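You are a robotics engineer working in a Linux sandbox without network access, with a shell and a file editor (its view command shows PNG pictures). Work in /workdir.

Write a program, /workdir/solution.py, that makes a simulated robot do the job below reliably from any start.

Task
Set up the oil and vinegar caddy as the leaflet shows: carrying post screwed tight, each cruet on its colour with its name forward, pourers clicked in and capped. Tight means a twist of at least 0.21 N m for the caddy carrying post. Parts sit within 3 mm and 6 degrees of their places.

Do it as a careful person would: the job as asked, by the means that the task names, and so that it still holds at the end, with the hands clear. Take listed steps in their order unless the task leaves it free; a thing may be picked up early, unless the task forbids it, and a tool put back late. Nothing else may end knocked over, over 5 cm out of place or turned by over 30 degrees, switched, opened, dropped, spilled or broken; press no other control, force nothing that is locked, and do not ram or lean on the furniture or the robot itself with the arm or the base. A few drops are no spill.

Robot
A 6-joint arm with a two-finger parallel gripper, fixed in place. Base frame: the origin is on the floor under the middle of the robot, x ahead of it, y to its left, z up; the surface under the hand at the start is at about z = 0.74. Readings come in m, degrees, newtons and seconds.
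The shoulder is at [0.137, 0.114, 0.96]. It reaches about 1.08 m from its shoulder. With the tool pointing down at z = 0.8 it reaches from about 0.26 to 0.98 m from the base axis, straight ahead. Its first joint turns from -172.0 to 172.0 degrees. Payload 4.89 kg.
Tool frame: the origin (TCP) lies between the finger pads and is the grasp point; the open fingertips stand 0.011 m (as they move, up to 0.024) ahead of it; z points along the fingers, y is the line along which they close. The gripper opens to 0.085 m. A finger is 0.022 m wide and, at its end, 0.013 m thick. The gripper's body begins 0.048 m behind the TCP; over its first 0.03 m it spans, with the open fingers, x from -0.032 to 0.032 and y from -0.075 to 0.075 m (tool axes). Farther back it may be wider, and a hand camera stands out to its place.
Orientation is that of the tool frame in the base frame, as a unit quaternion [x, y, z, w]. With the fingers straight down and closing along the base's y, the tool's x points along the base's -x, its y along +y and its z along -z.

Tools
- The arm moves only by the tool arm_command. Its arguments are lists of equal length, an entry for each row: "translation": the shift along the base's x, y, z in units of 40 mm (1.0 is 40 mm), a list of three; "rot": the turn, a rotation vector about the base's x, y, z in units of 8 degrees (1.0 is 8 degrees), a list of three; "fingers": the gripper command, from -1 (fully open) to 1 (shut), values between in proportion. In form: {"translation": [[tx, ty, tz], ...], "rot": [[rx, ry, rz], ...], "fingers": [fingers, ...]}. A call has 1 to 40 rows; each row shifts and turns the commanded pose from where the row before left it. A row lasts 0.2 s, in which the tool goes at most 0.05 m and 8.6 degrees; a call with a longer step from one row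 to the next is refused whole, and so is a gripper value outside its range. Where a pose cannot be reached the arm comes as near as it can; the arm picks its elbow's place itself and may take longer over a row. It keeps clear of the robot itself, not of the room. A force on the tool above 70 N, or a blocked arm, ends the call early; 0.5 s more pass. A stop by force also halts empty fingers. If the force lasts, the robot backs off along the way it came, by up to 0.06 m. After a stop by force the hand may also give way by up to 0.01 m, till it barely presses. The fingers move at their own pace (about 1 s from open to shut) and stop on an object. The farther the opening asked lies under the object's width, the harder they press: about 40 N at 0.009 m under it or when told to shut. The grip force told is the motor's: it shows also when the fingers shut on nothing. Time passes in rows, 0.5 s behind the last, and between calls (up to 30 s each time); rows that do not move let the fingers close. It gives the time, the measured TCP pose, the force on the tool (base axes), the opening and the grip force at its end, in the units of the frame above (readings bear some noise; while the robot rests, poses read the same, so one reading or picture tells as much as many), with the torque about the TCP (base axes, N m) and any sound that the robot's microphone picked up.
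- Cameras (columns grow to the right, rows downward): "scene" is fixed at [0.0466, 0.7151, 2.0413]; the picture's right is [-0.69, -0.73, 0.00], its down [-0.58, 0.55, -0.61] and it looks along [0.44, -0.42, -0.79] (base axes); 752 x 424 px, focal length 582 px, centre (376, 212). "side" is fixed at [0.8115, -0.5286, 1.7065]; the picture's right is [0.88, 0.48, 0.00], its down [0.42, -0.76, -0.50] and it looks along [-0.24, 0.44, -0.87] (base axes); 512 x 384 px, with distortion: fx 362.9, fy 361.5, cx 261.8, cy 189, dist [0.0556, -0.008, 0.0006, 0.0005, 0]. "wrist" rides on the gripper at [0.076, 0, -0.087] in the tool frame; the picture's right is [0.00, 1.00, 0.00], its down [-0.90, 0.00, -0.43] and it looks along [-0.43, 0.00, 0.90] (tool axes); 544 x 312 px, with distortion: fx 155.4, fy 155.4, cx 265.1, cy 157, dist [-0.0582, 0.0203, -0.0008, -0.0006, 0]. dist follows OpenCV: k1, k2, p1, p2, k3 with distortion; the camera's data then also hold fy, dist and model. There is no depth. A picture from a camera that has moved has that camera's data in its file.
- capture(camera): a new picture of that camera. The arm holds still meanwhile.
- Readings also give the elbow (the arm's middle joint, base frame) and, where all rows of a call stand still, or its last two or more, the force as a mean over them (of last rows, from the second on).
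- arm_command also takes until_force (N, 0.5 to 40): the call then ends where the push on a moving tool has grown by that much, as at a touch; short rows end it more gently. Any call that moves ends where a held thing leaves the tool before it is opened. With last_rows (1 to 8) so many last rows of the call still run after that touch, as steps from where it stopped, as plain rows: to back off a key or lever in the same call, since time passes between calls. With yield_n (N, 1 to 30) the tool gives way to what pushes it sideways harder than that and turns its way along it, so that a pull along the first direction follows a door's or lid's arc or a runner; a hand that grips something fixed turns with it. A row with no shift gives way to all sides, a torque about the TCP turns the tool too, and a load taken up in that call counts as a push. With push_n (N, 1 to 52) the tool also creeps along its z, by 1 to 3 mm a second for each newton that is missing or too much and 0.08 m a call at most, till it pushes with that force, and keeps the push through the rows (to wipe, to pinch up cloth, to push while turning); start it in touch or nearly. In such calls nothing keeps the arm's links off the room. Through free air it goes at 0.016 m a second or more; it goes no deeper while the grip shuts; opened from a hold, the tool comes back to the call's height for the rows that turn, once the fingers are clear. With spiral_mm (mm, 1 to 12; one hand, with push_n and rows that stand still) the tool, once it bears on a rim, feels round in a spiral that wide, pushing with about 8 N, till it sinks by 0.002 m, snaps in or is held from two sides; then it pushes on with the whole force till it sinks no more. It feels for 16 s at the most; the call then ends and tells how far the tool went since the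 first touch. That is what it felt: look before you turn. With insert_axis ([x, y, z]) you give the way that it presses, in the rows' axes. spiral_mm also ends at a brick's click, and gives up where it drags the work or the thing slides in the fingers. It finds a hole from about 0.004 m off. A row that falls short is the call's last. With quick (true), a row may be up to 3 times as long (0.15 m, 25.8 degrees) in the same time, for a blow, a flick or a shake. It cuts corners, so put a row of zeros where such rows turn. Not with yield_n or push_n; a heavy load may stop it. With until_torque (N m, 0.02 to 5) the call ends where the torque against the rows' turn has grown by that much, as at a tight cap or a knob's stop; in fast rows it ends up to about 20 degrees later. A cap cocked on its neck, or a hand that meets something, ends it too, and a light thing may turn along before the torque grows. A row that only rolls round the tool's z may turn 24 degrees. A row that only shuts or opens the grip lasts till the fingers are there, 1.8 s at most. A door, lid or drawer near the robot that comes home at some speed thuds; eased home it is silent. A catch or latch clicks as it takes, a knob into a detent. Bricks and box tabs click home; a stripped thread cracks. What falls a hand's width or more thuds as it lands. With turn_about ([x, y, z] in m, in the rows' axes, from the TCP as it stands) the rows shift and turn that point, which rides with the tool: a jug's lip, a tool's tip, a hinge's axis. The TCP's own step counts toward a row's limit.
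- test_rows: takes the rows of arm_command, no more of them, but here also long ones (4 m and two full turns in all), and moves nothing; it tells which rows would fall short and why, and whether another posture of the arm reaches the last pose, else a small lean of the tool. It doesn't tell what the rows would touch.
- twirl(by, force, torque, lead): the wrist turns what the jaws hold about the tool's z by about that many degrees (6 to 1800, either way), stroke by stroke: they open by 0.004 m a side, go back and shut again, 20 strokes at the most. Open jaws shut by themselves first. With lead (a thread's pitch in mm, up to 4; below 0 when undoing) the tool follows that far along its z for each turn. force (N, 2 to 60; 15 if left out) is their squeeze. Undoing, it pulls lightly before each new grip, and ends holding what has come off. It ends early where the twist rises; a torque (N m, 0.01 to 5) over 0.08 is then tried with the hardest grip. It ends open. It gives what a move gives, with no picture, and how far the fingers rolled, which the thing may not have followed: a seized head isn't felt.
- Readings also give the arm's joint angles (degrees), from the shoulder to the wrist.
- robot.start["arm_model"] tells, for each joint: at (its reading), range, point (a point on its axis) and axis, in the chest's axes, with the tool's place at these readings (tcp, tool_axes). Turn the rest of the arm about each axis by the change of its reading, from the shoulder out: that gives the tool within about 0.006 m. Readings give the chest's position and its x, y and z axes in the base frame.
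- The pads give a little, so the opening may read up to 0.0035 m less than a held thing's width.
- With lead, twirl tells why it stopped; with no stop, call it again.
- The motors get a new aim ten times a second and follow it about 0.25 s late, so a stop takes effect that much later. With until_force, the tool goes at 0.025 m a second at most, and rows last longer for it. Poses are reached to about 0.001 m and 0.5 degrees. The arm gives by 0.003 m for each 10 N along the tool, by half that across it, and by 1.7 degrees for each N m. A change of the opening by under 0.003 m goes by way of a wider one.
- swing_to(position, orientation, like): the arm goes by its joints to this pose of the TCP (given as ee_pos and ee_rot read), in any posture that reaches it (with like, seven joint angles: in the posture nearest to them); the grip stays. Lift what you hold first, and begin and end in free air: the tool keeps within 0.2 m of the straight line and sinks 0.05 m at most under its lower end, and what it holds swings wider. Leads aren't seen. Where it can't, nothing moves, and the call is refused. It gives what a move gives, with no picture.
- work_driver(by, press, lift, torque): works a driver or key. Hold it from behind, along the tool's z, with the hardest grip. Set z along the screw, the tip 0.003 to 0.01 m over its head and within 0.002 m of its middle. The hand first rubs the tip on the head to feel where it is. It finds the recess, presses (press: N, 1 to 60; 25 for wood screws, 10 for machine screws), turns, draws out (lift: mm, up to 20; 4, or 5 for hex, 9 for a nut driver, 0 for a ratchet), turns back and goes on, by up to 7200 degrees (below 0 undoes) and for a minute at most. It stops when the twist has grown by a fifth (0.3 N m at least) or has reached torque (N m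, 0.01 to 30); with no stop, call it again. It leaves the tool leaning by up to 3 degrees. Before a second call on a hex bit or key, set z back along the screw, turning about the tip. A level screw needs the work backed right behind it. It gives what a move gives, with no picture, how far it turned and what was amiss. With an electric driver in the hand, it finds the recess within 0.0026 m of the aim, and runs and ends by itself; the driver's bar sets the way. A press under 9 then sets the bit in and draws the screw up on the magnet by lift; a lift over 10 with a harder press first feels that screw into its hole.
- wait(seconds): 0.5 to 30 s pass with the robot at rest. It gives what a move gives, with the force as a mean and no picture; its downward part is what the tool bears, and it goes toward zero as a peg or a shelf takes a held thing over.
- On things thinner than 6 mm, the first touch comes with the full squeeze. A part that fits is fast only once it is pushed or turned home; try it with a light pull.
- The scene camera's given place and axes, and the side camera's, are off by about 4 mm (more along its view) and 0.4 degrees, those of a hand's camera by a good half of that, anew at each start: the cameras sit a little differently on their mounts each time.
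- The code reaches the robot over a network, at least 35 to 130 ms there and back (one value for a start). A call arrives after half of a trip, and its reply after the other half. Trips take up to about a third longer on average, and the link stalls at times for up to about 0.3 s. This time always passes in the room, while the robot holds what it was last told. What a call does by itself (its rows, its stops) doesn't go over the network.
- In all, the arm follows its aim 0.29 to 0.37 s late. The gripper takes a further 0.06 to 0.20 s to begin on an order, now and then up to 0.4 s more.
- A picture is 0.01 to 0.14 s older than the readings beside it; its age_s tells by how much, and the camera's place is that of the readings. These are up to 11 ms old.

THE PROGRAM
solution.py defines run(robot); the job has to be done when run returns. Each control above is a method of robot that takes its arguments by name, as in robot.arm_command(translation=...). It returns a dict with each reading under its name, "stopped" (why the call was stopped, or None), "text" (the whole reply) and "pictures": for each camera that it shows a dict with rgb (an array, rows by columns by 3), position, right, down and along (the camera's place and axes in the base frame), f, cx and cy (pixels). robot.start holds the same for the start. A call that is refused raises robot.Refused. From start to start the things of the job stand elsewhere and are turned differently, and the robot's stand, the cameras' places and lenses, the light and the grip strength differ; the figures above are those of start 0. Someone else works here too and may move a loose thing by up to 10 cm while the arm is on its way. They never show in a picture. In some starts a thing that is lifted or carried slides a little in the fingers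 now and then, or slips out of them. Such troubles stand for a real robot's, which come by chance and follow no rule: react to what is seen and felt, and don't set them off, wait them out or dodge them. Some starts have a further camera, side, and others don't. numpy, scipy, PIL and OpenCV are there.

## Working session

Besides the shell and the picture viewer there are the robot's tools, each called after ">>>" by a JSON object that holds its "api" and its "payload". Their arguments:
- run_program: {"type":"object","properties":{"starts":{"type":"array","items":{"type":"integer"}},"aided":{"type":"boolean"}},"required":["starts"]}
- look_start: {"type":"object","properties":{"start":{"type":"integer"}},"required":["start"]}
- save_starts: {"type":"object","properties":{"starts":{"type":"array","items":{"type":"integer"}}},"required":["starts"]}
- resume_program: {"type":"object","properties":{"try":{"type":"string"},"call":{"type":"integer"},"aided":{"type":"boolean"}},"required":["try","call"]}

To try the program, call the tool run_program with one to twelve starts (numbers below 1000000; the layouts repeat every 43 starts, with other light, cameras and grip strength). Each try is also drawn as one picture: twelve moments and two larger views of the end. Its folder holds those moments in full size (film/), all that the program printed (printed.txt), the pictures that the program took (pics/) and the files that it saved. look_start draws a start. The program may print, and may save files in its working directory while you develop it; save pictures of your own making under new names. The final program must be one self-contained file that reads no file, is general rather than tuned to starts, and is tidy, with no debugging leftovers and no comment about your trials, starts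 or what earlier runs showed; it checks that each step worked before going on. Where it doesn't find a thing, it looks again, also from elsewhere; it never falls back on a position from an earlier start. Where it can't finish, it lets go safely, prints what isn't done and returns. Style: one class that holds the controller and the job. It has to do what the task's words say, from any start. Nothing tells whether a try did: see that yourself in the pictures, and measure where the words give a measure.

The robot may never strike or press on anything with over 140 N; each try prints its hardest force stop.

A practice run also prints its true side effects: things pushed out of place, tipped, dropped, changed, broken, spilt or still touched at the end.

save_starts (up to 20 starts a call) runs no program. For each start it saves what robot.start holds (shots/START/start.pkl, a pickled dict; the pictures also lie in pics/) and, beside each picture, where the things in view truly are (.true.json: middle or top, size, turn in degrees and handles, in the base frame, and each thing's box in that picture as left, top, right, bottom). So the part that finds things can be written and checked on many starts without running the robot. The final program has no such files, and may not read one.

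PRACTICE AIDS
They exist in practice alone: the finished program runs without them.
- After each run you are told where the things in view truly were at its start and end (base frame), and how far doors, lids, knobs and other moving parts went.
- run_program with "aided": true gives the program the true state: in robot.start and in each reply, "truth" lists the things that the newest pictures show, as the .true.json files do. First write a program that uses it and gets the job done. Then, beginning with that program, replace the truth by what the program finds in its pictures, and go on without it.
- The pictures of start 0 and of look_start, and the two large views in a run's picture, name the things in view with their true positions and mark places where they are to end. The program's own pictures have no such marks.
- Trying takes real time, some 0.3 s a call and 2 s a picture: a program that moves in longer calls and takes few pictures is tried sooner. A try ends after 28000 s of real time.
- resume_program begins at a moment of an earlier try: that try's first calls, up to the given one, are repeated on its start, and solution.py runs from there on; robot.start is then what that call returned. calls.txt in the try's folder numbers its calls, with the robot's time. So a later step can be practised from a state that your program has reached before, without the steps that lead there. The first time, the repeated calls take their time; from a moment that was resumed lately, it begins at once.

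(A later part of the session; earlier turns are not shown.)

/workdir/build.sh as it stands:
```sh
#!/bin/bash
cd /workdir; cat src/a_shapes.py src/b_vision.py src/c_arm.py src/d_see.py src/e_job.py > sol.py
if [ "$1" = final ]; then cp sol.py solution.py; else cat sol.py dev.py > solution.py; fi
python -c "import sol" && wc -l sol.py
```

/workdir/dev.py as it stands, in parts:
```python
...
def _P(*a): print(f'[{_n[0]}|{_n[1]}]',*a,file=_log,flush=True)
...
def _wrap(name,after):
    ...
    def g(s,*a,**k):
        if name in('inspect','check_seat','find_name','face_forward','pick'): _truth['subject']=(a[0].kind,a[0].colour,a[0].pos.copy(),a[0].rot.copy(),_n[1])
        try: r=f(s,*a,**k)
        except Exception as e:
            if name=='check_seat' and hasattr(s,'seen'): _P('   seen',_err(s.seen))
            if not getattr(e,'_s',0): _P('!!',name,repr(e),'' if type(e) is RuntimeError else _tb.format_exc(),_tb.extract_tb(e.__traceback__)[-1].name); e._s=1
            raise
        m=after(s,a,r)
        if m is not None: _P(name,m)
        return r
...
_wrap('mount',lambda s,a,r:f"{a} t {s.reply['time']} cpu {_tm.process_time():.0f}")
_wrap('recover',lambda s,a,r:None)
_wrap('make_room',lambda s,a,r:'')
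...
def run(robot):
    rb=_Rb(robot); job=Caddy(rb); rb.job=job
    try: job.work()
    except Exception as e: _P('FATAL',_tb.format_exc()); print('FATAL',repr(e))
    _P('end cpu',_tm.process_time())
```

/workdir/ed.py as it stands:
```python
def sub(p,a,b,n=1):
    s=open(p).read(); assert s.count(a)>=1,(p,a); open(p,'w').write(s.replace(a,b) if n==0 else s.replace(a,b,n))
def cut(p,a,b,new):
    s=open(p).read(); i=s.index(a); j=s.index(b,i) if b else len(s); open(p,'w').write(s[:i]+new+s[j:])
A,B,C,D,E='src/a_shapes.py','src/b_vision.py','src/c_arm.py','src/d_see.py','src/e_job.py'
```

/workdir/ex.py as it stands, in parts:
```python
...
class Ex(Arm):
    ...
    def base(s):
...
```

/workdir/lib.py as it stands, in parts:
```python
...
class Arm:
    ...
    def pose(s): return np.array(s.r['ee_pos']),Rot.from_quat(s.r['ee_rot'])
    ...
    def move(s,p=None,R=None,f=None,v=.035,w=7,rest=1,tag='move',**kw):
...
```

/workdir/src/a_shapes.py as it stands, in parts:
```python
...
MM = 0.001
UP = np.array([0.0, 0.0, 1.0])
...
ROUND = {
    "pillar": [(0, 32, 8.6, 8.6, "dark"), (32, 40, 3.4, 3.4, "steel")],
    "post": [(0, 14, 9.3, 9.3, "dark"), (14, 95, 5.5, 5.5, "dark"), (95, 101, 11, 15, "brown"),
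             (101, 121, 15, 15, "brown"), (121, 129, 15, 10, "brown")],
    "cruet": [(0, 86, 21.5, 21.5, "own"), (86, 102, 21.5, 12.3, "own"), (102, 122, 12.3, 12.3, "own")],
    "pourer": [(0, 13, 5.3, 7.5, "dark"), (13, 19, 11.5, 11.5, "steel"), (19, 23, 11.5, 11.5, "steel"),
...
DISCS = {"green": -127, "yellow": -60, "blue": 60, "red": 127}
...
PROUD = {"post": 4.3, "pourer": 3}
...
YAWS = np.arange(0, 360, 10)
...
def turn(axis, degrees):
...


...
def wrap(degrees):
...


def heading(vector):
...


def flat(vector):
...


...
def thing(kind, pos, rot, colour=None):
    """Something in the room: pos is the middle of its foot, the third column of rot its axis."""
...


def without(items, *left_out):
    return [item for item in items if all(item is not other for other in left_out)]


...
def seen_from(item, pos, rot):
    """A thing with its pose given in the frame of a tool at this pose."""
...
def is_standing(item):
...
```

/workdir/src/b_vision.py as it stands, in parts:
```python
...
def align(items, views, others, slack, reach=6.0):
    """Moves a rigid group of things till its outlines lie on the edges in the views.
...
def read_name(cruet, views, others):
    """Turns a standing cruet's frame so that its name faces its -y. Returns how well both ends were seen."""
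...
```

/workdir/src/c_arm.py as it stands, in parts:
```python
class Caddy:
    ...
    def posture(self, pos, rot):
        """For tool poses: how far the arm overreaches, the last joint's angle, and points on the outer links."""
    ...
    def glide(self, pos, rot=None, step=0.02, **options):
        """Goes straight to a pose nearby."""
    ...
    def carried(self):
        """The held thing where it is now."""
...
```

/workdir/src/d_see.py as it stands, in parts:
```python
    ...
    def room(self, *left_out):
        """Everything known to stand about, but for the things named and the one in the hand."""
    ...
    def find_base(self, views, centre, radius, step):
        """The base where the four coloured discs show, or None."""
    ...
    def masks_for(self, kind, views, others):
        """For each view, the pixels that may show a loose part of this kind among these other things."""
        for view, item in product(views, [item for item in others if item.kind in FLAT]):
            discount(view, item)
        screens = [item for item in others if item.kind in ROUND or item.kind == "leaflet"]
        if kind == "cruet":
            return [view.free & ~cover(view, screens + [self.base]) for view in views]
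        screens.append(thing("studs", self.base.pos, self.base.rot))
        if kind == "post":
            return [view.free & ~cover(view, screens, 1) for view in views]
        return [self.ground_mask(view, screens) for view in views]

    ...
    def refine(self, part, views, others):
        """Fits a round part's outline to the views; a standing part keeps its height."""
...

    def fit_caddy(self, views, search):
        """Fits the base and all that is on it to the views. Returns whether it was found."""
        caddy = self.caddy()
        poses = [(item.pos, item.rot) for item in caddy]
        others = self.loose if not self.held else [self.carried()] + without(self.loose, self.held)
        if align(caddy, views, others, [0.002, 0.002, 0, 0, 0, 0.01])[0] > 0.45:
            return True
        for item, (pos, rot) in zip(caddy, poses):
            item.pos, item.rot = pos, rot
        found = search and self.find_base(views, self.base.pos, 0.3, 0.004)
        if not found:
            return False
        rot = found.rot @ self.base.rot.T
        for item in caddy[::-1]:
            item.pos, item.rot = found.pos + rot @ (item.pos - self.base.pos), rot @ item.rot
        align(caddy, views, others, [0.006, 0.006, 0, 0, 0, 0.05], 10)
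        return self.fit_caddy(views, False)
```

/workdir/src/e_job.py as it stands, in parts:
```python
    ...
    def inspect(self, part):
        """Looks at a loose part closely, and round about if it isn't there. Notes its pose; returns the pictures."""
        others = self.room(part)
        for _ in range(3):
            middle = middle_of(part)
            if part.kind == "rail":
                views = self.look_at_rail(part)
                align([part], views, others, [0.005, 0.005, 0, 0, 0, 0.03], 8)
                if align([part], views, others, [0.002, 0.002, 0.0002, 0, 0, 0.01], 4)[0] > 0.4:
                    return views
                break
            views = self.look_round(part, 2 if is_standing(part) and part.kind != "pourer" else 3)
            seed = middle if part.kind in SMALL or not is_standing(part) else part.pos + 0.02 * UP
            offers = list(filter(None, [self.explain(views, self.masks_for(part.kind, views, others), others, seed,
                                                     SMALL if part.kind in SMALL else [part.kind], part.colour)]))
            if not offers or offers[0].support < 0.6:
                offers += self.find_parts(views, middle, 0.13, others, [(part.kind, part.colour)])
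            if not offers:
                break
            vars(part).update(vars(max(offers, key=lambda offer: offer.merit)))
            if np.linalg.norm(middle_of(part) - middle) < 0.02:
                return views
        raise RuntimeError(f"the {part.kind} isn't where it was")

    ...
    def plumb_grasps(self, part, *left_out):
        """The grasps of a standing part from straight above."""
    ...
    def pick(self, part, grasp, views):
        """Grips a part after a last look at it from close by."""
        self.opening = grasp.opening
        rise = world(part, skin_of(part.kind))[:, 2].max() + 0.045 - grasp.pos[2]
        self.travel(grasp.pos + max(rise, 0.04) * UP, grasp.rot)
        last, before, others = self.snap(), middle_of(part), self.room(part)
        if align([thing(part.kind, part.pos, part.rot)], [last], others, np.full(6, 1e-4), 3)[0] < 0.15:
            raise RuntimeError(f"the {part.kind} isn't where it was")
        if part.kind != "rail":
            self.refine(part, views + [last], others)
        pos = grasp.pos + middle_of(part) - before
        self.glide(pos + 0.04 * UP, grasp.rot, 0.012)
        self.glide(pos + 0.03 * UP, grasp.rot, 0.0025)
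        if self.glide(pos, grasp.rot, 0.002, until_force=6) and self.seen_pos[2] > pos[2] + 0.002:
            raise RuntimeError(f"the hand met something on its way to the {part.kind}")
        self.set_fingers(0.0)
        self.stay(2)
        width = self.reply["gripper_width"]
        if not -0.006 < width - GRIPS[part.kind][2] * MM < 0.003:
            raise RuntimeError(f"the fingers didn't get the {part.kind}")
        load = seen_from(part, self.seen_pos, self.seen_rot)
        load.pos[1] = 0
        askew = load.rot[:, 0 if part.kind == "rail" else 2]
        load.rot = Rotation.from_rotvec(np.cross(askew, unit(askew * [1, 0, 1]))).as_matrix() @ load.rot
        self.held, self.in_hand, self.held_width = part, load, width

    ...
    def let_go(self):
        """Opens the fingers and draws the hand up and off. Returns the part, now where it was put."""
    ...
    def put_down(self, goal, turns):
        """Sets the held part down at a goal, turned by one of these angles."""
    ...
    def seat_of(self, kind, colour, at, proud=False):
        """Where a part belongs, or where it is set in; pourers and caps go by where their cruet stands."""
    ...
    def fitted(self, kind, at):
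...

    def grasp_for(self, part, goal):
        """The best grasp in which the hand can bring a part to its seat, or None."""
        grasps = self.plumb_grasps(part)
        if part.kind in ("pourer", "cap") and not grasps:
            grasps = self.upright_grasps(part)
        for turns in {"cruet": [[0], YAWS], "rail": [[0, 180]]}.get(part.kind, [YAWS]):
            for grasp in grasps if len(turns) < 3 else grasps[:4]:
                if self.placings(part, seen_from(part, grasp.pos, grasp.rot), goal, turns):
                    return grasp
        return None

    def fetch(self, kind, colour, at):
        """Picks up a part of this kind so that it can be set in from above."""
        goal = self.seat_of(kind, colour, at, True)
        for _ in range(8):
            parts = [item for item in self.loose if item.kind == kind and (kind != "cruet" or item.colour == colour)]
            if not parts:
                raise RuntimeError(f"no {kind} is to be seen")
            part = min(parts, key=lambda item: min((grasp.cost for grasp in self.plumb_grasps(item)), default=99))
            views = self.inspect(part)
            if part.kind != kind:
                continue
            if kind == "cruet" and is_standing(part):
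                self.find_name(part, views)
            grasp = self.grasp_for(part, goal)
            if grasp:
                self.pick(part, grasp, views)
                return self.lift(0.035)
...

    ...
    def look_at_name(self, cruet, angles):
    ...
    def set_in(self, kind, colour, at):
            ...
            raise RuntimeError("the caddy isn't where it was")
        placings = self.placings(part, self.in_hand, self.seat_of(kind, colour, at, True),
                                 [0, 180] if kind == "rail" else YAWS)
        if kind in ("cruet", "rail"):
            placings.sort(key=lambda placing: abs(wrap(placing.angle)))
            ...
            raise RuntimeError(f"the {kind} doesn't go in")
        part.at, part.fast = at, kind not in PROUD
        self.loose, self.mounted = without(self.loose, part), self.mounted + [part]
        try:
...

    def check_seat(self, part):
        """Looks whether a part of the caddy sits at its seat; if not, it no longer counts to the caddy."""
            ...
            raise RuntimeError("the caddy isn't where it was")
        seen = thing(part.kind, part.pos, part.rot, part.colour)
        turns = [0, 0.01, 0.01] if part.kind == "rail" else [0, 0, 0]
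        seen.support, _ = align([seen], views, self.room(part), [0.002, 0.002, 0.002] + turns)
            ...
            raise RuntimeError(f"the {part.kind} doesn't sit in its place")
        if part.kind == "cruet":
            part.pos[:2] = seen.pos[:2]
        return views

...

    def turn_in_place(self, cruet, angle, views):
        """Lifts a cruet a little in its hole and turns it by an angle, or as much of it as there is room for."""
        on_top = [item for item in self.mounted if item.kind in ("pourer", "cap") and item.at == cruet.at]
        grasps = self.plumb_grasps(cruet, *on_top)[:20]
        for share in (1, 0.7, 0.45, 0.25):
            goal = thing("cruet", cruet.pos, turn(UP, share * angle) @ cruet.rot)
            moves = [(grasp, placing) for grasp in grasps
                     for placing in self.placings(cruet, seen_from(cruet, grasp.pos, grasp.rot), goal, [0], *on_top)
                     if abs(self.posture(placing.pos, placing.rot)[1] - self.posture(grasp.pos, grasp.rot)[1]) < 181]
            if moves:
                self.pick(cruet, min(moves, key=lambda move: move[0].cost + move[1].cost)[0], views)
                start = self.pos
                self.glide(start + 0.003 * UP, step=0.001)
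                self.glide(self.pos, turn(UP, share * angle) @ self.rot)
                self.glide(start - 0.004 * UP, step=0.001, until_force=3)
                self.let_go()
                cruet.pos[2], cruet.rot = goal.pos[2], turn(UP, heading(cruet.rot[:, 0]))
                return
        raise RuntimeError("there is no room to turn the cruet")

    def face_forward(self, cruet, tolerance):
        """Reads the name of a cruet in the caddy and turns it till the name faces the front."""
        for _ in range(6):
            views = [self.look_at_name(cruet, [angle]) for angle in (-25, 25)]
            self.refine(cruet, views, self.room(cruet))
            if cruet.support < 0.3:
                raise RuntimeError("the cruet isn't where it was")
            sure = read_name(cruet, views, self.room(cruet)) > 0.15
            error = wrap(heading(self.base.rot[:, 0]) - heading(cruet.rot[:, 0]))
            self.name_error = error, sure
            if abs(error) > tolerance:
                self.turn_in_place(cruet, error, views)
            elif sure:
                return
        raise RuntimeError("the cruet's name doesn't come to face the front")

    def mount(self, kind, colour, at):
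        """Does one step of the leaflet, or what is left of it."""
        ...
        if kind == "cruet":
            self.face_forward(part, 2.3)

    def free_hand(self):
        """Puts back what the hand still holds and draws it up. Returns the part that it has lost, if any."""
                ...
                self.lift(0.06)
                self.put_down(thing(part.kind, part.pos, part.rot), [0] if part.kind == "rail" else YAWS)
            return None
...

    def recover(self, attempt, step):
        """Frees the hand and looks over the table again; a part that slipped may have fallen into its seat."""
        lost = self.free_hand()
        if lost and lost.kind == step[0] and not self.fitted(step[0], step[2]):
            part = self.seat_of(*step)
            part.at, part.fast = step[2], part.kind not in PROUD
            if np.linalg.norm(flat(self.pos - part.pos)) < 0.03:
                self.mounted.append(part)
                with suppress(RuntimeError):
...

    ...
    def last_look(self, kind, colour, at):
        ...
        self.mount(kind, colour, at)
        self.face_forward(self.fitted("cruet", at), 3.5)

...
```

```bash
cd /workdir && python - <<'E'
from ed import *
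cut(D,'    def fit_caddy(',None,'''    def move_caddy(self, base):
        """Notes that the base, with all that is on it, stands at another pose."""
        rot = base.rot @ self.base.rot.T
        for item in self.caddy()[::-1]:
            item.pos, item.rot = base.pos + rot @ (item.pos - self.base.pos), rot @ item.rot

    def fit_caddy(self, views, search):
        """Fits the base and all that is on it to the views. Returns whether it was found."""
        others = without(self.loose, self.held) + ([self.carried()] if self.held else [])
        caddy = [copy_of(item) for item in self.caddy()]
        if align(caddy, views, others, [0.002, 0.002, 0, 0, 0, 0.01])[0] > 0.45:
            align(caddy[:1], views, caddy[1:] + others, [0.001, 0.001, 0, 0, 0, 0.005], 3)
            self.move_caddy(caddy[0])
            return True
        found = search and self.find_base(views, self.base.pos, 0.3, 0.004)
        if not found:
            return False
        self.move_caddy(found)
        align(self.caddy(), views, others, [0.006, 0.006, 0, 0, 0, 0.05], 10)
        return self.fit_caddy(views, False)
''')
sub(A,'''def without(''','''def copy_of(item):
    return thing(item.kind, item.pos, item.rot, item.colour)


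def without(''')
sub(E,"align([thing(part.kind, part.pos, part.rot)], [last]","align([copy_of(part)], [last]")
sub(E,"self.put_down(thing(part.kind, part.pos, part.rot), [0] if part.kind == \"rail\" else YAWS)","self.put_down(copy_of(part), YAWS if part.kind in ROUND and is_standing(part) else [0])")
sub(E,'''        placings = self.placings(part, self.in_hand, self.seat_of(kind, colour, at, True),
                                 [0, 180] if kind == "rail" else YAWS)
''','''        goal = self.seat_of(kind, colour, at, True)
        placings = self.placings(part, self.in_hand, goal, [0, 180] if kind == "rail" else YAWS)
''')
sub(E,'''        part.at, part.fast = at, kind not in PROUD
        self.loose,''','''        if kind == "cruet":
            self.reseat(goal.pos, 0)
        part.at, part.fast = at, kind not in PROUD
        self.loose,''')
sub(E,'''    def check_seat(self, part):''','''    def reseat(self, seat, angle):
        """Lifts the held cruet a little in its hole, turns it, and lowers it onto the very middle of its disc."""
        self.glide(self.pos + 0.003 * UP, step=0.001)
        if angle:
            self.glide(self.pos, turn(UP, angle) @ self.rot)
        for _ in range(3):
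            error = flat(seat - self.carried().pos)
            if np.linalg.norm(error) > 0.0004:
                self.glide(self.pos + error, step=0.001)
        self.glide(self.pos - 0.008 * UP, step=0.001, until_force=3)

    def check_seat(self, part):''')
sub(E,"        seen = thing(part.kind, part.pos, part.rot, part.colour)\n","        seen = copy_of(part)\n")
sub(E,'''        if part.kind == "cruet":
            part.pos[:2] = seen.pos[:2]
''','''        if part.kind == "rail":
            part.pos[:2] = seen.pos[:2]
        elif part.colour:
            cruet = self.fitted("cruet", part.at)
            self.refine(cruet, views, self.room(cruet))
            for item in self.on_top(cruet):
                item.pos[:2] = cruet.pos[:2]
''')
sub(E,'''        part.at, part.fast = at, kind not in PROUD
        self.loose,''','''        part.at, part.colour, part.fast = at, colour, kind not in PROUD
        self.loose,''')
sub(E,'''    def grasp_for(''','''    def on_top(self, cruet):
        return list(filter(None, [self.fitted("pourer", cruet.at), self.fitted("cap", cruet.at)]))

    def grasp_for(''')
cut(E,'    def turn_in_place(','    def mount(','''    def turn_in_place(self, cruet, angle, views):
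        """Centres a cruet on its disc and turns it by an angle, or by as much of it as there is room for."""
        on_top, seat = self.on_top(cruet), self.seat_of("cruet", cruet.colour, cruet.at).pos
        grasps = self.plumb_grasps(cruet, *on_top)[:20]
        for share in (1, 0.7, 0.45, 0.25):
            goal = thing("cruet", seat, turn(UP, share * angle) @ cruet.rot)
            moves = [(grasp, placing) for grasp in grasps
                     for placing in self.placings(cruet, seen_from(cruet, grasp.pos, grasp.rot), goal, [0], *on_top)
                     if abs(self.posture(placing.pos, placing.rot)[1] - self.posture(grasp.pos, grasp.rot)[1]) < 181]
            if moves:
                self.pick(cruet, min(moves, key=lambda move: move[0].cost + move[1].cost)[0], views)
                self.reseat(seat, share * angle)
                self.let_go()
                cruet.pos, cruet.rot = seat, turn(UP, heading(cruet.rot[:, 0]))
                return
        raise RuntimeError("there is no room to turn the cruet")

    def true_up(self, cruet, degrees, millimetres):
        """Reads the name of a cruet in the caddy, and sets it right till it is centred and faces the front."""
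        for _ in range(6):
            views = [self.look_at_name(cruet, [angle]) for angle in (-25, 25)]
            seen, others = copy_of(cruet), self.room(cruet)
            self.refine(seen, views, others)
            if seen.support < 0.3:
                raise RuntimeError("the cruet isn't where it was")
            sure = read_name(seen, views, others) > 0.15
            cruet.rot, error = seen.rot, wrap(heading(self.base.rot[:, 0]) - heading(seen.rot[:, 0]))
            offset = np.linalg.norm(flat(cruet.pos - self.seat_of("cruet", cruet.colour, cruet.at).pos))
            self.name_error = round(error, 1), bool(sure), round(offset / MM, 1)
            if abs(error) > degrees or offset > millimetres * MM:
                self.turn_in_place(cruet, error, views)
            elif sure:
                return
        raise RuntimeError("the cruet's name doesn't come to face the front")

''')
sub(E,'self.face_forward(part, 2.3)','self.true_up(part, 2.3, 1.6)')
sub(E,'self.face_forward(self.fitted("cruet", at), 3.5)','self.true_up(self.fitted("cruet", at), 3.5, 2.1)')
sub(E,'''                self.free_hand()


def run''','''                self.free_hand()
        with suppress(RuntimeError, self.robot.Refused):
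            self.glide(np.r_[self.pos[:2], max(self.pos[2], self.floor + 0.36)])


def run''')
sub('dev.py','face_forward','true_up',0)
sub('dev.py',"_wrap('recover'","""_wrap('turn_in_place',lambda s,a,r:f'{s.name_error}')
_wrap('reseat',lambda s,a,r:f'{(s.carried().pos-a[0])*1e3}')
_wrap('recover'""")
sub('dev.py',"""    _P('end cpu',_tm.process_time())""","""    T=robot.capture(camera='scene').get('truth')
    if T:
        b=[t for t in T if 'base' in t['name']][0]; c=np.array(b['centre'][:2]); rot=turn(UP,b['yaw'])
        on=[np.array(t['centre'][:2]) for t in T if t['name'].split()[-1] in('pillar','post') and t['centre'][2]>.78]
        pil=sorted([p for p in on if np.linalg.norm(p-c)>.1],key=lambda p:(p-c)@rot[:2,0])
        if len(pil)==2:
            c=np.mean([c]+on,0); y=heading(pil[1]-pil[0]); rot=turn(UP,y)
            _P('END',*[f"{col} {(np.r_[t['centre'][:2]-c,0]@rot)[:2]*1e3-[DISCS[col],0]} {wrap(t['yaw']-y):.1f}" for col in DISCS for t in T if col in t['name']])
    _P('end cpu',_tm.process_time())""")
E
grep -n "colour" src/d_see.py | grep wanted; ./build.sh
```

```text
159:        """Looks for the wanted round parts, a list of (kind, colour), round a place; the large ones first."""
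162:        for kind, colour in sorted(item for item in wanted if item[0] in ("cruet", "post")):
234:        wanted = [(kind, colour if kind == "cruet" else None) for kind, colour, _ in STEPS if kind != "rail"]
237:                wanted.remove((item.kind, item.colour if item.kind == "cruet" else None))
1690 sol.py
```

>>> {"api": "run_program", "payload": {"starts": [16,23,26,29,30,5], "aided": true}}

```text
start 16: the program ran to its end; ended at 1963 s after 878 calls; force stops 0; side effects: none; picture: runs/020_start16/film.png
truly, at the start (base frame, m): cruet caddy base middle [0.768, 0.14, 0.776], turned -95.0 degrees; black caddy pillar middle [0.918, -0.083, 0.76], turned 120.0 degrees; black caddy pillar middle [0.676, -0.173, 0.76], turned -104.0 degrees; caddy guard rail middle [0.886, 0.14, 0.757], turned -90.0 degrees; green cruet middle [0.797, 0.424, 0.801], turned 154.0 degrees; white dust cap middle [0.716, -0.153, 0.754], turned 43.0 degrees; yellow cruet middle [0.696, 0.523, 0.801], turned 91.0 degrees; white dust cap middle [0.945, -0.001, 0.754], turned 110.0 degrees; blue cruet middle [0.766, 0.552, 0.801], turned -39.0 degrees; white dust cap middle [0.673, -0.108, 0.754], turned -35.0 degrees; red cruet middle [0.652, 0.385, 0.801], turned 74.0 degrees; white dust cap middle [0.924, -0.33, 0.754], turned 99.0 degrees; caddy carrying post middle [0.923, -0.243, 0.804], turned -117.0 degrees; steel pourer middle [0.701, -0.37, 0.764], turned -117.0 degrees; steel pourer middle [0.725, -0.166, 0.752], turned 89.0 degrees; steel pourer middle [0.85, -0.356, 0.764], turned 106.0 degrees
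truly, at the end (base frame, m): cruet caddy base middle [0.766, 0.14, 0.776], turned -95.0 degrees; black caddy pillar middle [0.752, -0.027, 0.782], turned 65.0 degrees; black caddy pillar middle [0.78, 0.308, 0.782], turned -98.0 degrees; caddy guard rail middle [0.766, 0.141, 0.798], turned -95.0 degrees; green cruet middle [0.776, 0.266, 0.823], turned -94.0 degrees; white dust cap middle [0.76, 0.082, 0.91], turned 51.0 degrees; yellow cruet middle [0.771, 0.2, 0.823], turned -95.0 degrees; white dust cap middle [0.771, 0.2, 0.91], turned 20.0 degrees; blue cruet middle [0.76, 0.081, 0.823], turned -98.0 degrees; white dust cap middle [0.775, 0.266, 0.91], turned 0.0 degrees; red cruet middle [0.757, 0.015, 0.823], turned -98.0 degrees; white dust cap middle [0.924, -0.33, 0.754], turned 99.0 degrees; caddy carrying post middle [0.766, 0.14, 0.866], turned -140.0 degrees; steel pourer middle [0.771, 0.2, 0.894], turned -82.0 degrees; steel pourer middle [0.757, 0.015, 0.894], turned 139.0 degrees; steel pourer middle [0.776, 0.266, 0.894], turned 71.0 degrees
the blue cap: the caddy isn't where it was.
the blue cap: the caddy isn't where it was.
the blue cap: the caddy isn't where it was.
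the blue cap: the caddy isn't where it was.
the blue cap: the caddy isn't where it was.
the blue cap: the caddy isn't where it was.
Stopped, as the blue cap didn't work in 6 tries. Not done or not checked: the blue cap, the red cap, the green cap, the yellow cap.

start 23: the program ran to its end; ended at 2379 s after 1006 calls; force stops 0; side effects: none; picture: runs/020_start23/film.png
truly, at the start (base frame, m): cruet caddy base middle [0.622, 0.032, 0.776], turned -89.0 degrees; black caddy pillar middle [0.527, -0.13, 0.76], turned 81.0 degrees; black caddy pillar middle [0.72, -0.453, 0.76], turned -138.0 degrees; caddy guard rail middle [0.734, -0.002, 0.757], turned -87.0 degrees; green cruet middle [0.704, 0.323, 0.801], turned -12.0 degrees; white dust cap middle [0.504, -0.198, 0.754], turned 162.0 degrees; yellow cruet middle [0.883, 0.365, 0.801], turned -99.0 degrees; white dust cap middle [0.872, -0.237, 0.754], turned -95.0 degrees; blue cruet middle [0.717, 0.232, 0.801], turned 60.0 degrees; white dust cap middle [0.659, -0.476, 0.754], turned 157.0 degrees; red cruet middle [0.582, 0.322, 0.801], turned -53.0 degrees; white dust cap middle [0.855, -0.368, 0.754], turned -93.0 degrees; caddy carrying post middle [0.734, 0.011, 0.767], turned -87.0 degrees; steel pourer middle [0.525, 0.016, 0.764], turned -62.0 degrees; steel pourer middle [0.605, -0.278, 0.755], turned -156.0 degrees; steel pourer middle [0.877, -0.18, 0.764], turned 97.0 degrees
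truly, at the end (base frame, m): cruet caddy base middle [0.622, 0.032, 0.776], turned -89.0 degrees; black caddy pillar middle [0.619, 0.2, 0.782], turned 92.0 degrees; black caddy pillar middle [0.625, -0.136, 0.782], turned -76.0 degrees; caddy guard rail middle [0.623, 0.032, 0.798], turned -89.0 degrees; green cruet middle [0.619, 0.16, 0.823], turned -89.0 degrees; white dust cap middle [0.62, 0.093, 0.91], turned -177.0 degrees; yellow cruet middle [0.62, 0.092, 0.823], turned -89.0 degrees; white dust cap middle [0.871, -0.237, 0.754], turned 106.0 degrees; blue cruet middle [0.622, -0.029, 0.823], turned -86.0 degrees; white dust cap middle [0.619, 0.16, 0.91], turned -163.0 degrees; red cruet middle [0.624, -0.096, 0.823], turned -87.0 degrees; white dust cap middle [0.855, -0.367, 0.754], turned -124.0 degrees; caddy carrying post middle [0.622, 0.032, 0.866], turned 148.0 degrees; steel pourer middle [0.62, 0.092, 0.894], turned -101.0 degrees; steel pourer middle [0.624, -0.096, 0.894], turned -168.0 degrees; steel pourer middle [0.622, -0.029, 0.894], turned 129.0 degrees
the red pourer: no pourer is to be seen.
the yellow cap: the cap doesn't sit in its place.
the yellow cap: the caddy isn't where it was.
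the yellow cap: the caddy isn't where it was.
the yellow cap: the caddy isn't where it was.
the yellow cap: the caddy isn't where it was.
the yellow cap: the caddy isn't where it was.
Stopped, as the yellow cap didn't work in 6 tries. Not done or not checked: the yellow cap, the blue cap, the red cap, the green cap.

start 26: the program ran to its end; ended at 2040 s after 873 calls; force stops 0; side effects: none; picture: runs/020_start26/film.png
truly, at the start (base frame, m): cruet caddy base middle [0.546, 0.14, 0.776], turned -90.0 degrees; black caddy pillar middle [0.459, 0.058, 0.76], turned 107.0 degrees; black caddy pillar middle [0.696, -0.37, 0.76], turned -82.0 degrees; caddy guard rail middle [0.686, 0.14, 0.757], turned -90.0 degrees; green cruet middle [0.602, 0.379, 0.801], turned -114.0 degrees; white dust cap middle [0.619, 0.105, 0.754], turned 70.0 degrees; yellow cruet middle [0.549, 0.486, 0.801], turned -91.0 degrees; white dust cap middle [0.472, -0.12, 0.754], turned 45.0 degrees; blue cruet middle [0.631, 0.476, 0.801], turned -87.0 degrees; white dust cap middle [0.542, -0.171, 0.754], turned 111.0 degrees; red cruet middle [0.722, 0.449, 0.801], turned -45.0 degrees; white dust cap middle [0.741, -0.231, 0.754], turned -145.0 degrees; caddy carrying post middle [0.619, 0.087, 0.772], turned -91.0 degrees; steel pourer middle [0.902, -0.191, 0.764], turned -51.0 degrees; steel pourer middle [0.528, -0.112, 0.764], turned -87.0 degrees; steel pourer middle [0.496, -0.218, 0.764], turned -8.0 degrees
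truly, at the end (base frame, m): cruet caddy base middle [0.545, 0.141, 0.776], turned -90.0 degrees; black caddy pillar middle [0.545, -0.027, 0.782], turned 97.0 degrees; black caddy pillar middle [0.545, 0.309, 0.782], turned -31.0 degrees; caddy guard rail middle [0.545, 0.141, 0.798], turned -90.0 degrees; green cruet middle [0.544, 0.268, 0.823], turned -91.0 degrees; white dust cap middle [0.619, 0.105, 0.754], turned 70.0 degrees; yellow cruet middle [0.544, 0.202, 0.823], turned -90.0 degrees; white dust cap middle [0.544, 0.203, 0.91], turned 96.0 degrees; blue cruet middle [0.544, 0.081, 0.823], turned -86.0 degrees; white dust cap middle [0.542, -0.171, 0.754], turned 25.0 degrees; red cruet middle [0.543, 0.015, 0.823], turned -90.0 degrees; white dust cap middle [0.544, 0.267, 0.91], turned -115.0 degrees; caddy carrying post middle [0.545, 0.141, 0.866], turned -149.0 degrees; steel pourer middle [0.544, 0.202, 0.894], turned -12.0 degrees; steel pourer middle [0.544, 0.268, 0.894], turned -115.0 degrees; steel pourer middle [0.543, 0.015, 0.894], turned 22.0 degrees
the yellow cap: the cap doesn't sit in its place.
the yellow cap: the caddy isn't where it was.
the yellow cap: the cap isn't where it was.
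the yellow cap: the caddy isn't where it was.
the yellow cap: the caddy isn't where it was.
the yellow cap: the caddy isn't where it was.
Stopped, as the yellow cap didn't work in 6 tries. Not done or not checked: the yellow cap, the blue cap, the red cap, the green cap.

start 29: the program ran to its end; ended at 1056 s after 425 calls; force stops 0; side effects: none; picture: runs/020_start29/film.png
truly, at the start (base frame, m): cruet caddy base middle [0.604, 0.034, 0.776], turned -83.0 degrees; black caddy pillar middle [0.502, -0.005, 0.76], turned -30.0 degrees; black caddy pillar middle [0.579, -0.256, 0.76], turned 12.0 degrees; caddy guard rail middle [0.747, -0.008, 0.757], turned -93.0 degrees; green cruet middle [0.818, 0.282, 0.801], turned 117.0 degrees; white dust cap middle [0.827, -0.453, 0.754], turned 168.0 degrees; yellow cruet middle [0.767, 0.464, 0.801], turned -118.0 degrees; white dust cap middle [0.624, -0.24, 0.754], turned 52.0 degrees; blue cruet middle [0.635, 0.274, 0.801], turned 171.0 degrees; white dust cap middle [0.563, -0.191, 0.754], turned -74.0 degrees; red cruet middle [0.541, 0.337, 0.801], turned -83.0 degrees; white dust cap middle [0.595, -0.331, 0.754], turned 142.0 degrees; caddy carrying post middle [0.653, 0.091, 0.753], turned -177.0 degrees; steel pourer middle [0.613, -0.281, 0.752], turned 81.0 degrees; steel pourer middle [0.79, -0.509, 0.764], turned -87.0 degrees; steel pourer middle [0.523, -0.446, 0.764], turned -65.0 degrees
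truly, at the end (base frame, m): cruet caddy base middle [0.603, 0.034, 0.776], turned -83.0 degrees; black caddy pillar middle [0.583, 0.201, 0.782], turned -24.0 degrees; black caddy pillar middle [0.624, -0.133, 0.782], turned 20.0 degrees; caddy guard rail middle [0.602, 0.034, 0.798], turned -83.0 degrees; green cruet middle [0.818, 0.282, 0.801], turned 117.0 degrees; white dust cap middle [0.827, -0.453, 0.754], turned 168.0 degrees; yellow cruet middle [0.767, 0.464, 0.801], turned -118.0 degrees; white dust cap middle [0.624, -0.24, 0.754], turned 52.0 degrees; blue cruet middle [0.635, 0.274, 0.801], turned 171.0 degrees; white dust cap middle [0.563, -0.191, 0.754], turned -74.0 degrees; red cruet middle [0.541, 0.337, 0.801], turned -83.0 degrees; white dust cap middle [0.595, -0.331, 0.754], turned 142.0 degrees; caddy carrying post middle [0.653, 0.091, 0.753], turned -177.0 degrees; steel pourer middle [0.613, -0.281, 0.752], turned 81.0 degrees; steel pourer middle [0.79, -0.509, 0.764], turned -87.0 degrees; steel pourer middle [0.523, -0.446, 0.764], turned -65.0 degrees
the post: there is no room for the hand at the post.
the post: there is no room for the hand at the post.
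the post: there is no room for the hand at the post.
the post: there is no room for the hand at the post.
the post: there is no room for the hand at the post.
the post: there is no room for the hand at the post.
Stopped, as the post didn't work in 6 tries. Not done or not checked: the post, the green cruet, the yellow cruet, the blue cruet, the red cruet, the green pourer, the yellow pourer, the blue pourer, the red pourer, the green cap, the yellow cap, the blue cap, the red cap.

start 30: the program ran to its end; ended at 2231 s after 918 calls; force stops 0; side effects: none; picture: runs/020_start30/film.png
truly, at the start (base frame, m): cruet caddy base middle [0.724, 0.17, 0.776], turned -92.0 degrees; black caddy pillar middle [0.896, -0.265, 0.76], turned 161.0 degrees; black caddy pillar middle [0.61, -0.192, 0.76], turned 109.0 degrees; caddy guard rail middle [0.833, 0.173, 0.757], turned -88.0 degrees; green cruet middle [0.826, 0.429, 0.801], turned 31.0 degrees; white dust cap middle [0.646, -0.248, 0.754], turned -72.0 degrees; yellow cruet middle [0.63, 0.66, 0.801], turned -112.0 degrees; white dust cap middle [0.839, -0.328, 0.754], turned -159.0 degrees; blue cruet middle [0.696, 0.518, 0.801], turned -11.0 degrees; white dust cap middle [0.65, -0.21, 0.754], turned 127.0 degrees; red cruet middle [0.616, 0.49, 0.801], turned 96.0 degrees; white dust cap middle [0.611, -0.078, 0.754], turned 132.0 degrees; caddy carrying post middle [0.702, -0.142, 0.804], turned 102.0 degrees; steel pourer middle [0.935, -0.198, 0.764], turned 52.0 degrees; steel pourer middle [0.614, -0.335, 0.764], turned 47.0 degrees; steel pourer middle [0.895, -0.205, 0.752], turned -78.0 degrees
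truly, at the end (base frame, m): cruet caddy base middle [0.717, 0.166, 0.776], turned -92.0 degrees; black caddy pillar middle [0.721, 0.334, 0.782], turned 170.0 degrees; black caddy pillar middle [0.712, -0.001, 0.782], turned 97.0 degrees; caddy guard rail middle [0.716, 0.167, 0.798], turned -92.0 degrees; green cruet middle [0.718, 0.295, 0.823], turned -91.0 degrees; white dust cap middle [0.651, -0.247, 0.754], turned -65.0 degrees; yellow cruet middle [0.718, 0.227, 0.823], turned -90.0 degrees; white dust cap middle [0.718, 0.295, 0.91], turned -151.0 degrees; blue cruet middle [0.714, 0.108, 0.823], turned -91.0 degrees; white dust cap middle [0.65, -0.21, 0.754], turned 127.0 degrees; red cruet middle [0.713, 0.04, 0.823], turned -88.0 degrees; white dust cap middle [0.718, 0.227, 0.91], turned -163.0 degrees; caddy carrying post middle [0.717, 0.166, 0.866], turned 72.0 degrees; steel pourer middle [0.714, 0.108, 0.894], turned 0.0 degrees; steel pourer middle [0.718, 0.227, 0.894], turned 89.0 degrees; steel pourer middle [0.713, 0.04, 0.894], turned -158.0 degrees
the yellow cap: the cap doesn't sit in its place.
the yellow cap: the cap doesn't go in.
the yellow cap: the caddy isn't where it was.
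the yellow cap: the caddy isn't where it was.
the yellow cap: the caddy isn't where it was.
the yellow cap: the caddy isn't where it was.
Stopped, as the yellow cap didn't work in 6 tries. Not done or not checked: the yellow cap, the blue cap, the red cap, the green cap.

start 5: the program ran to its end; ended at 2329 s after 934 calls; force stops 0; side effects: none; picture: runs/020_start5/film.png
truly, at the start (base frame, m): cruet caddy base middle [0.654, 0.224, 0.776], turned -98.0 degrees; black caddy pillar middle [0.635, -0.055, 0.76], turned -142.0 degrees; black caddy pillar middle [0.588, -0.053, 0.76], turned 121.0 degrees; caddy guard rail middle [0.803, 0.182, 0.757], turned -95.0 degrees; green cruet middle [0.651, 0.561, 0.801], turned 92.0 degrees; white dust cap middle [0.812, -0.11, 0.754], turned -26.0 degrees; yellow cruet middle [0.626, 0.624, 0.801], turned 88.0 degrees; white dust cap middle [0.69, 0.006, 0.754], turned 23.0 degrees; blue cruet middle [0.785, 0.466, 0.801], turned 5.0 degrees; white dust cap middle [1.051, -0.04, 0.754], turned -169.0 degrees; red cruet middle [0.631, 0.462, 0.801], turned 44.0 degrees; white dust cap middle [0.556, -0.223, 0.754], turned -114.0 degrees; caddy carrying post middle [0.746, 0.144, 0.763], turned -157.0 degrees; steel pourer middle [0.833, -0.175, 0.764], turned 58.0 degrees; steel pourer middle [0.553, 0.064, 0.764], turned 165.0 degrees; steel pourer middle [0.608, -0.35, 0.764], turned -1.0 degrees
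truly, at the end (base frame, m): cruet caddy base middle [0.655, 0.224, 0.776], turned -98.0 degrees; black caddy pillar middle [0.679, 0.391, 0.782], turned -140.0 degrees; black caddy pillar middle [0.631, 0.058, 0.782], turned 133.0 degrees; caddy guard rail middle [0.656, 0.224, 0.798], turned -98.0 degrees; green cruet middle [0.674, 0.349, 0.823], turned -94.0 degrees; white dust cap middle [0.812, -0.11, 0.754], turned -26.0 degrees; yellow cruet middle [0.663, 0.282, 0.823], turned -98.0 degrees; white dust cap middle [0.612, -0.015, 0.754], turned -85.0 degrees; blue cruet middle [0.647, 0.164, 0.823], turned -94.0 degrees; white dust cap middle [1.051, -0.04, 0.754], turned -169.0 degrees; red cruet middle [0.636, 0.097, 0.823], turned -97.0 degrees; white dust cap middle [0.558, -0.215, 0.748], turned 148.0 degrees; caddy carrying post middle [0.655, 0.225, 0.866], turned -63.0 degrees; steel pourer middle [0.647, 0.164, 0.894], turned 89.0 degrees; steel pourer middle [0.674, 0.349, 0.894], turned -179.0 degrees; steel pourer middle [0.636, 0.097, 0.894], turned 0.0 degrees
the blue cruet: the cruet slipped out of the fingers.
the red cruet: the cruet doesn't go in.
the green cap: the cap doesn't go in.
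the green cap: the cap doesn't go in.
the green cap: the cap slipped out of the fingers.
the green cap: the caddy isn't where it was.
the green cap: the cap isn't where it was.
the green cap: the caddy isn't where it was.
Stopped, as the green cap didn't work in 6 tries. Not done or not checked: the green cap, the yellow cap, the blue cap, the red cap.
```

```bash
cd /workdir && ls && cat lg.sh && W=220 ./lg.sh 020 2>&1 | head -300
```

```text
__pycache__
build.sh
cal.py
cal6.pkl
crop.py
dev.py
ed.py
ex.py
geo.py
held.sh
lg.sh
lib.py
mont.py
pics
rd.py
runs
shots
sol.py
solution.py
src
src_018
start0
t10.py
t11.py
t12.py
t13.py
t14.py
t15.py
t16.py
t17.py
t18.py
t19.py
t2.py
t20.py
t21.py
t22.py
t23.py
t24.py
t25.py
t26.py
t27.py
t28.py
t29.py
t3.py
t30.py
t4.py
t5.py
t6.py
t7.py
t8.py
t9.py
tr.py
v
#!/bin/bash
# lg.sh run [regex] [max]
grep -E "${2:-!!|FATAL}" /workdir/runs/$1/log.txt | cut -c1-${W:-210} | head -${3:-60}
grep: /workdir/runs/020/log.txt: No such file or directory
```

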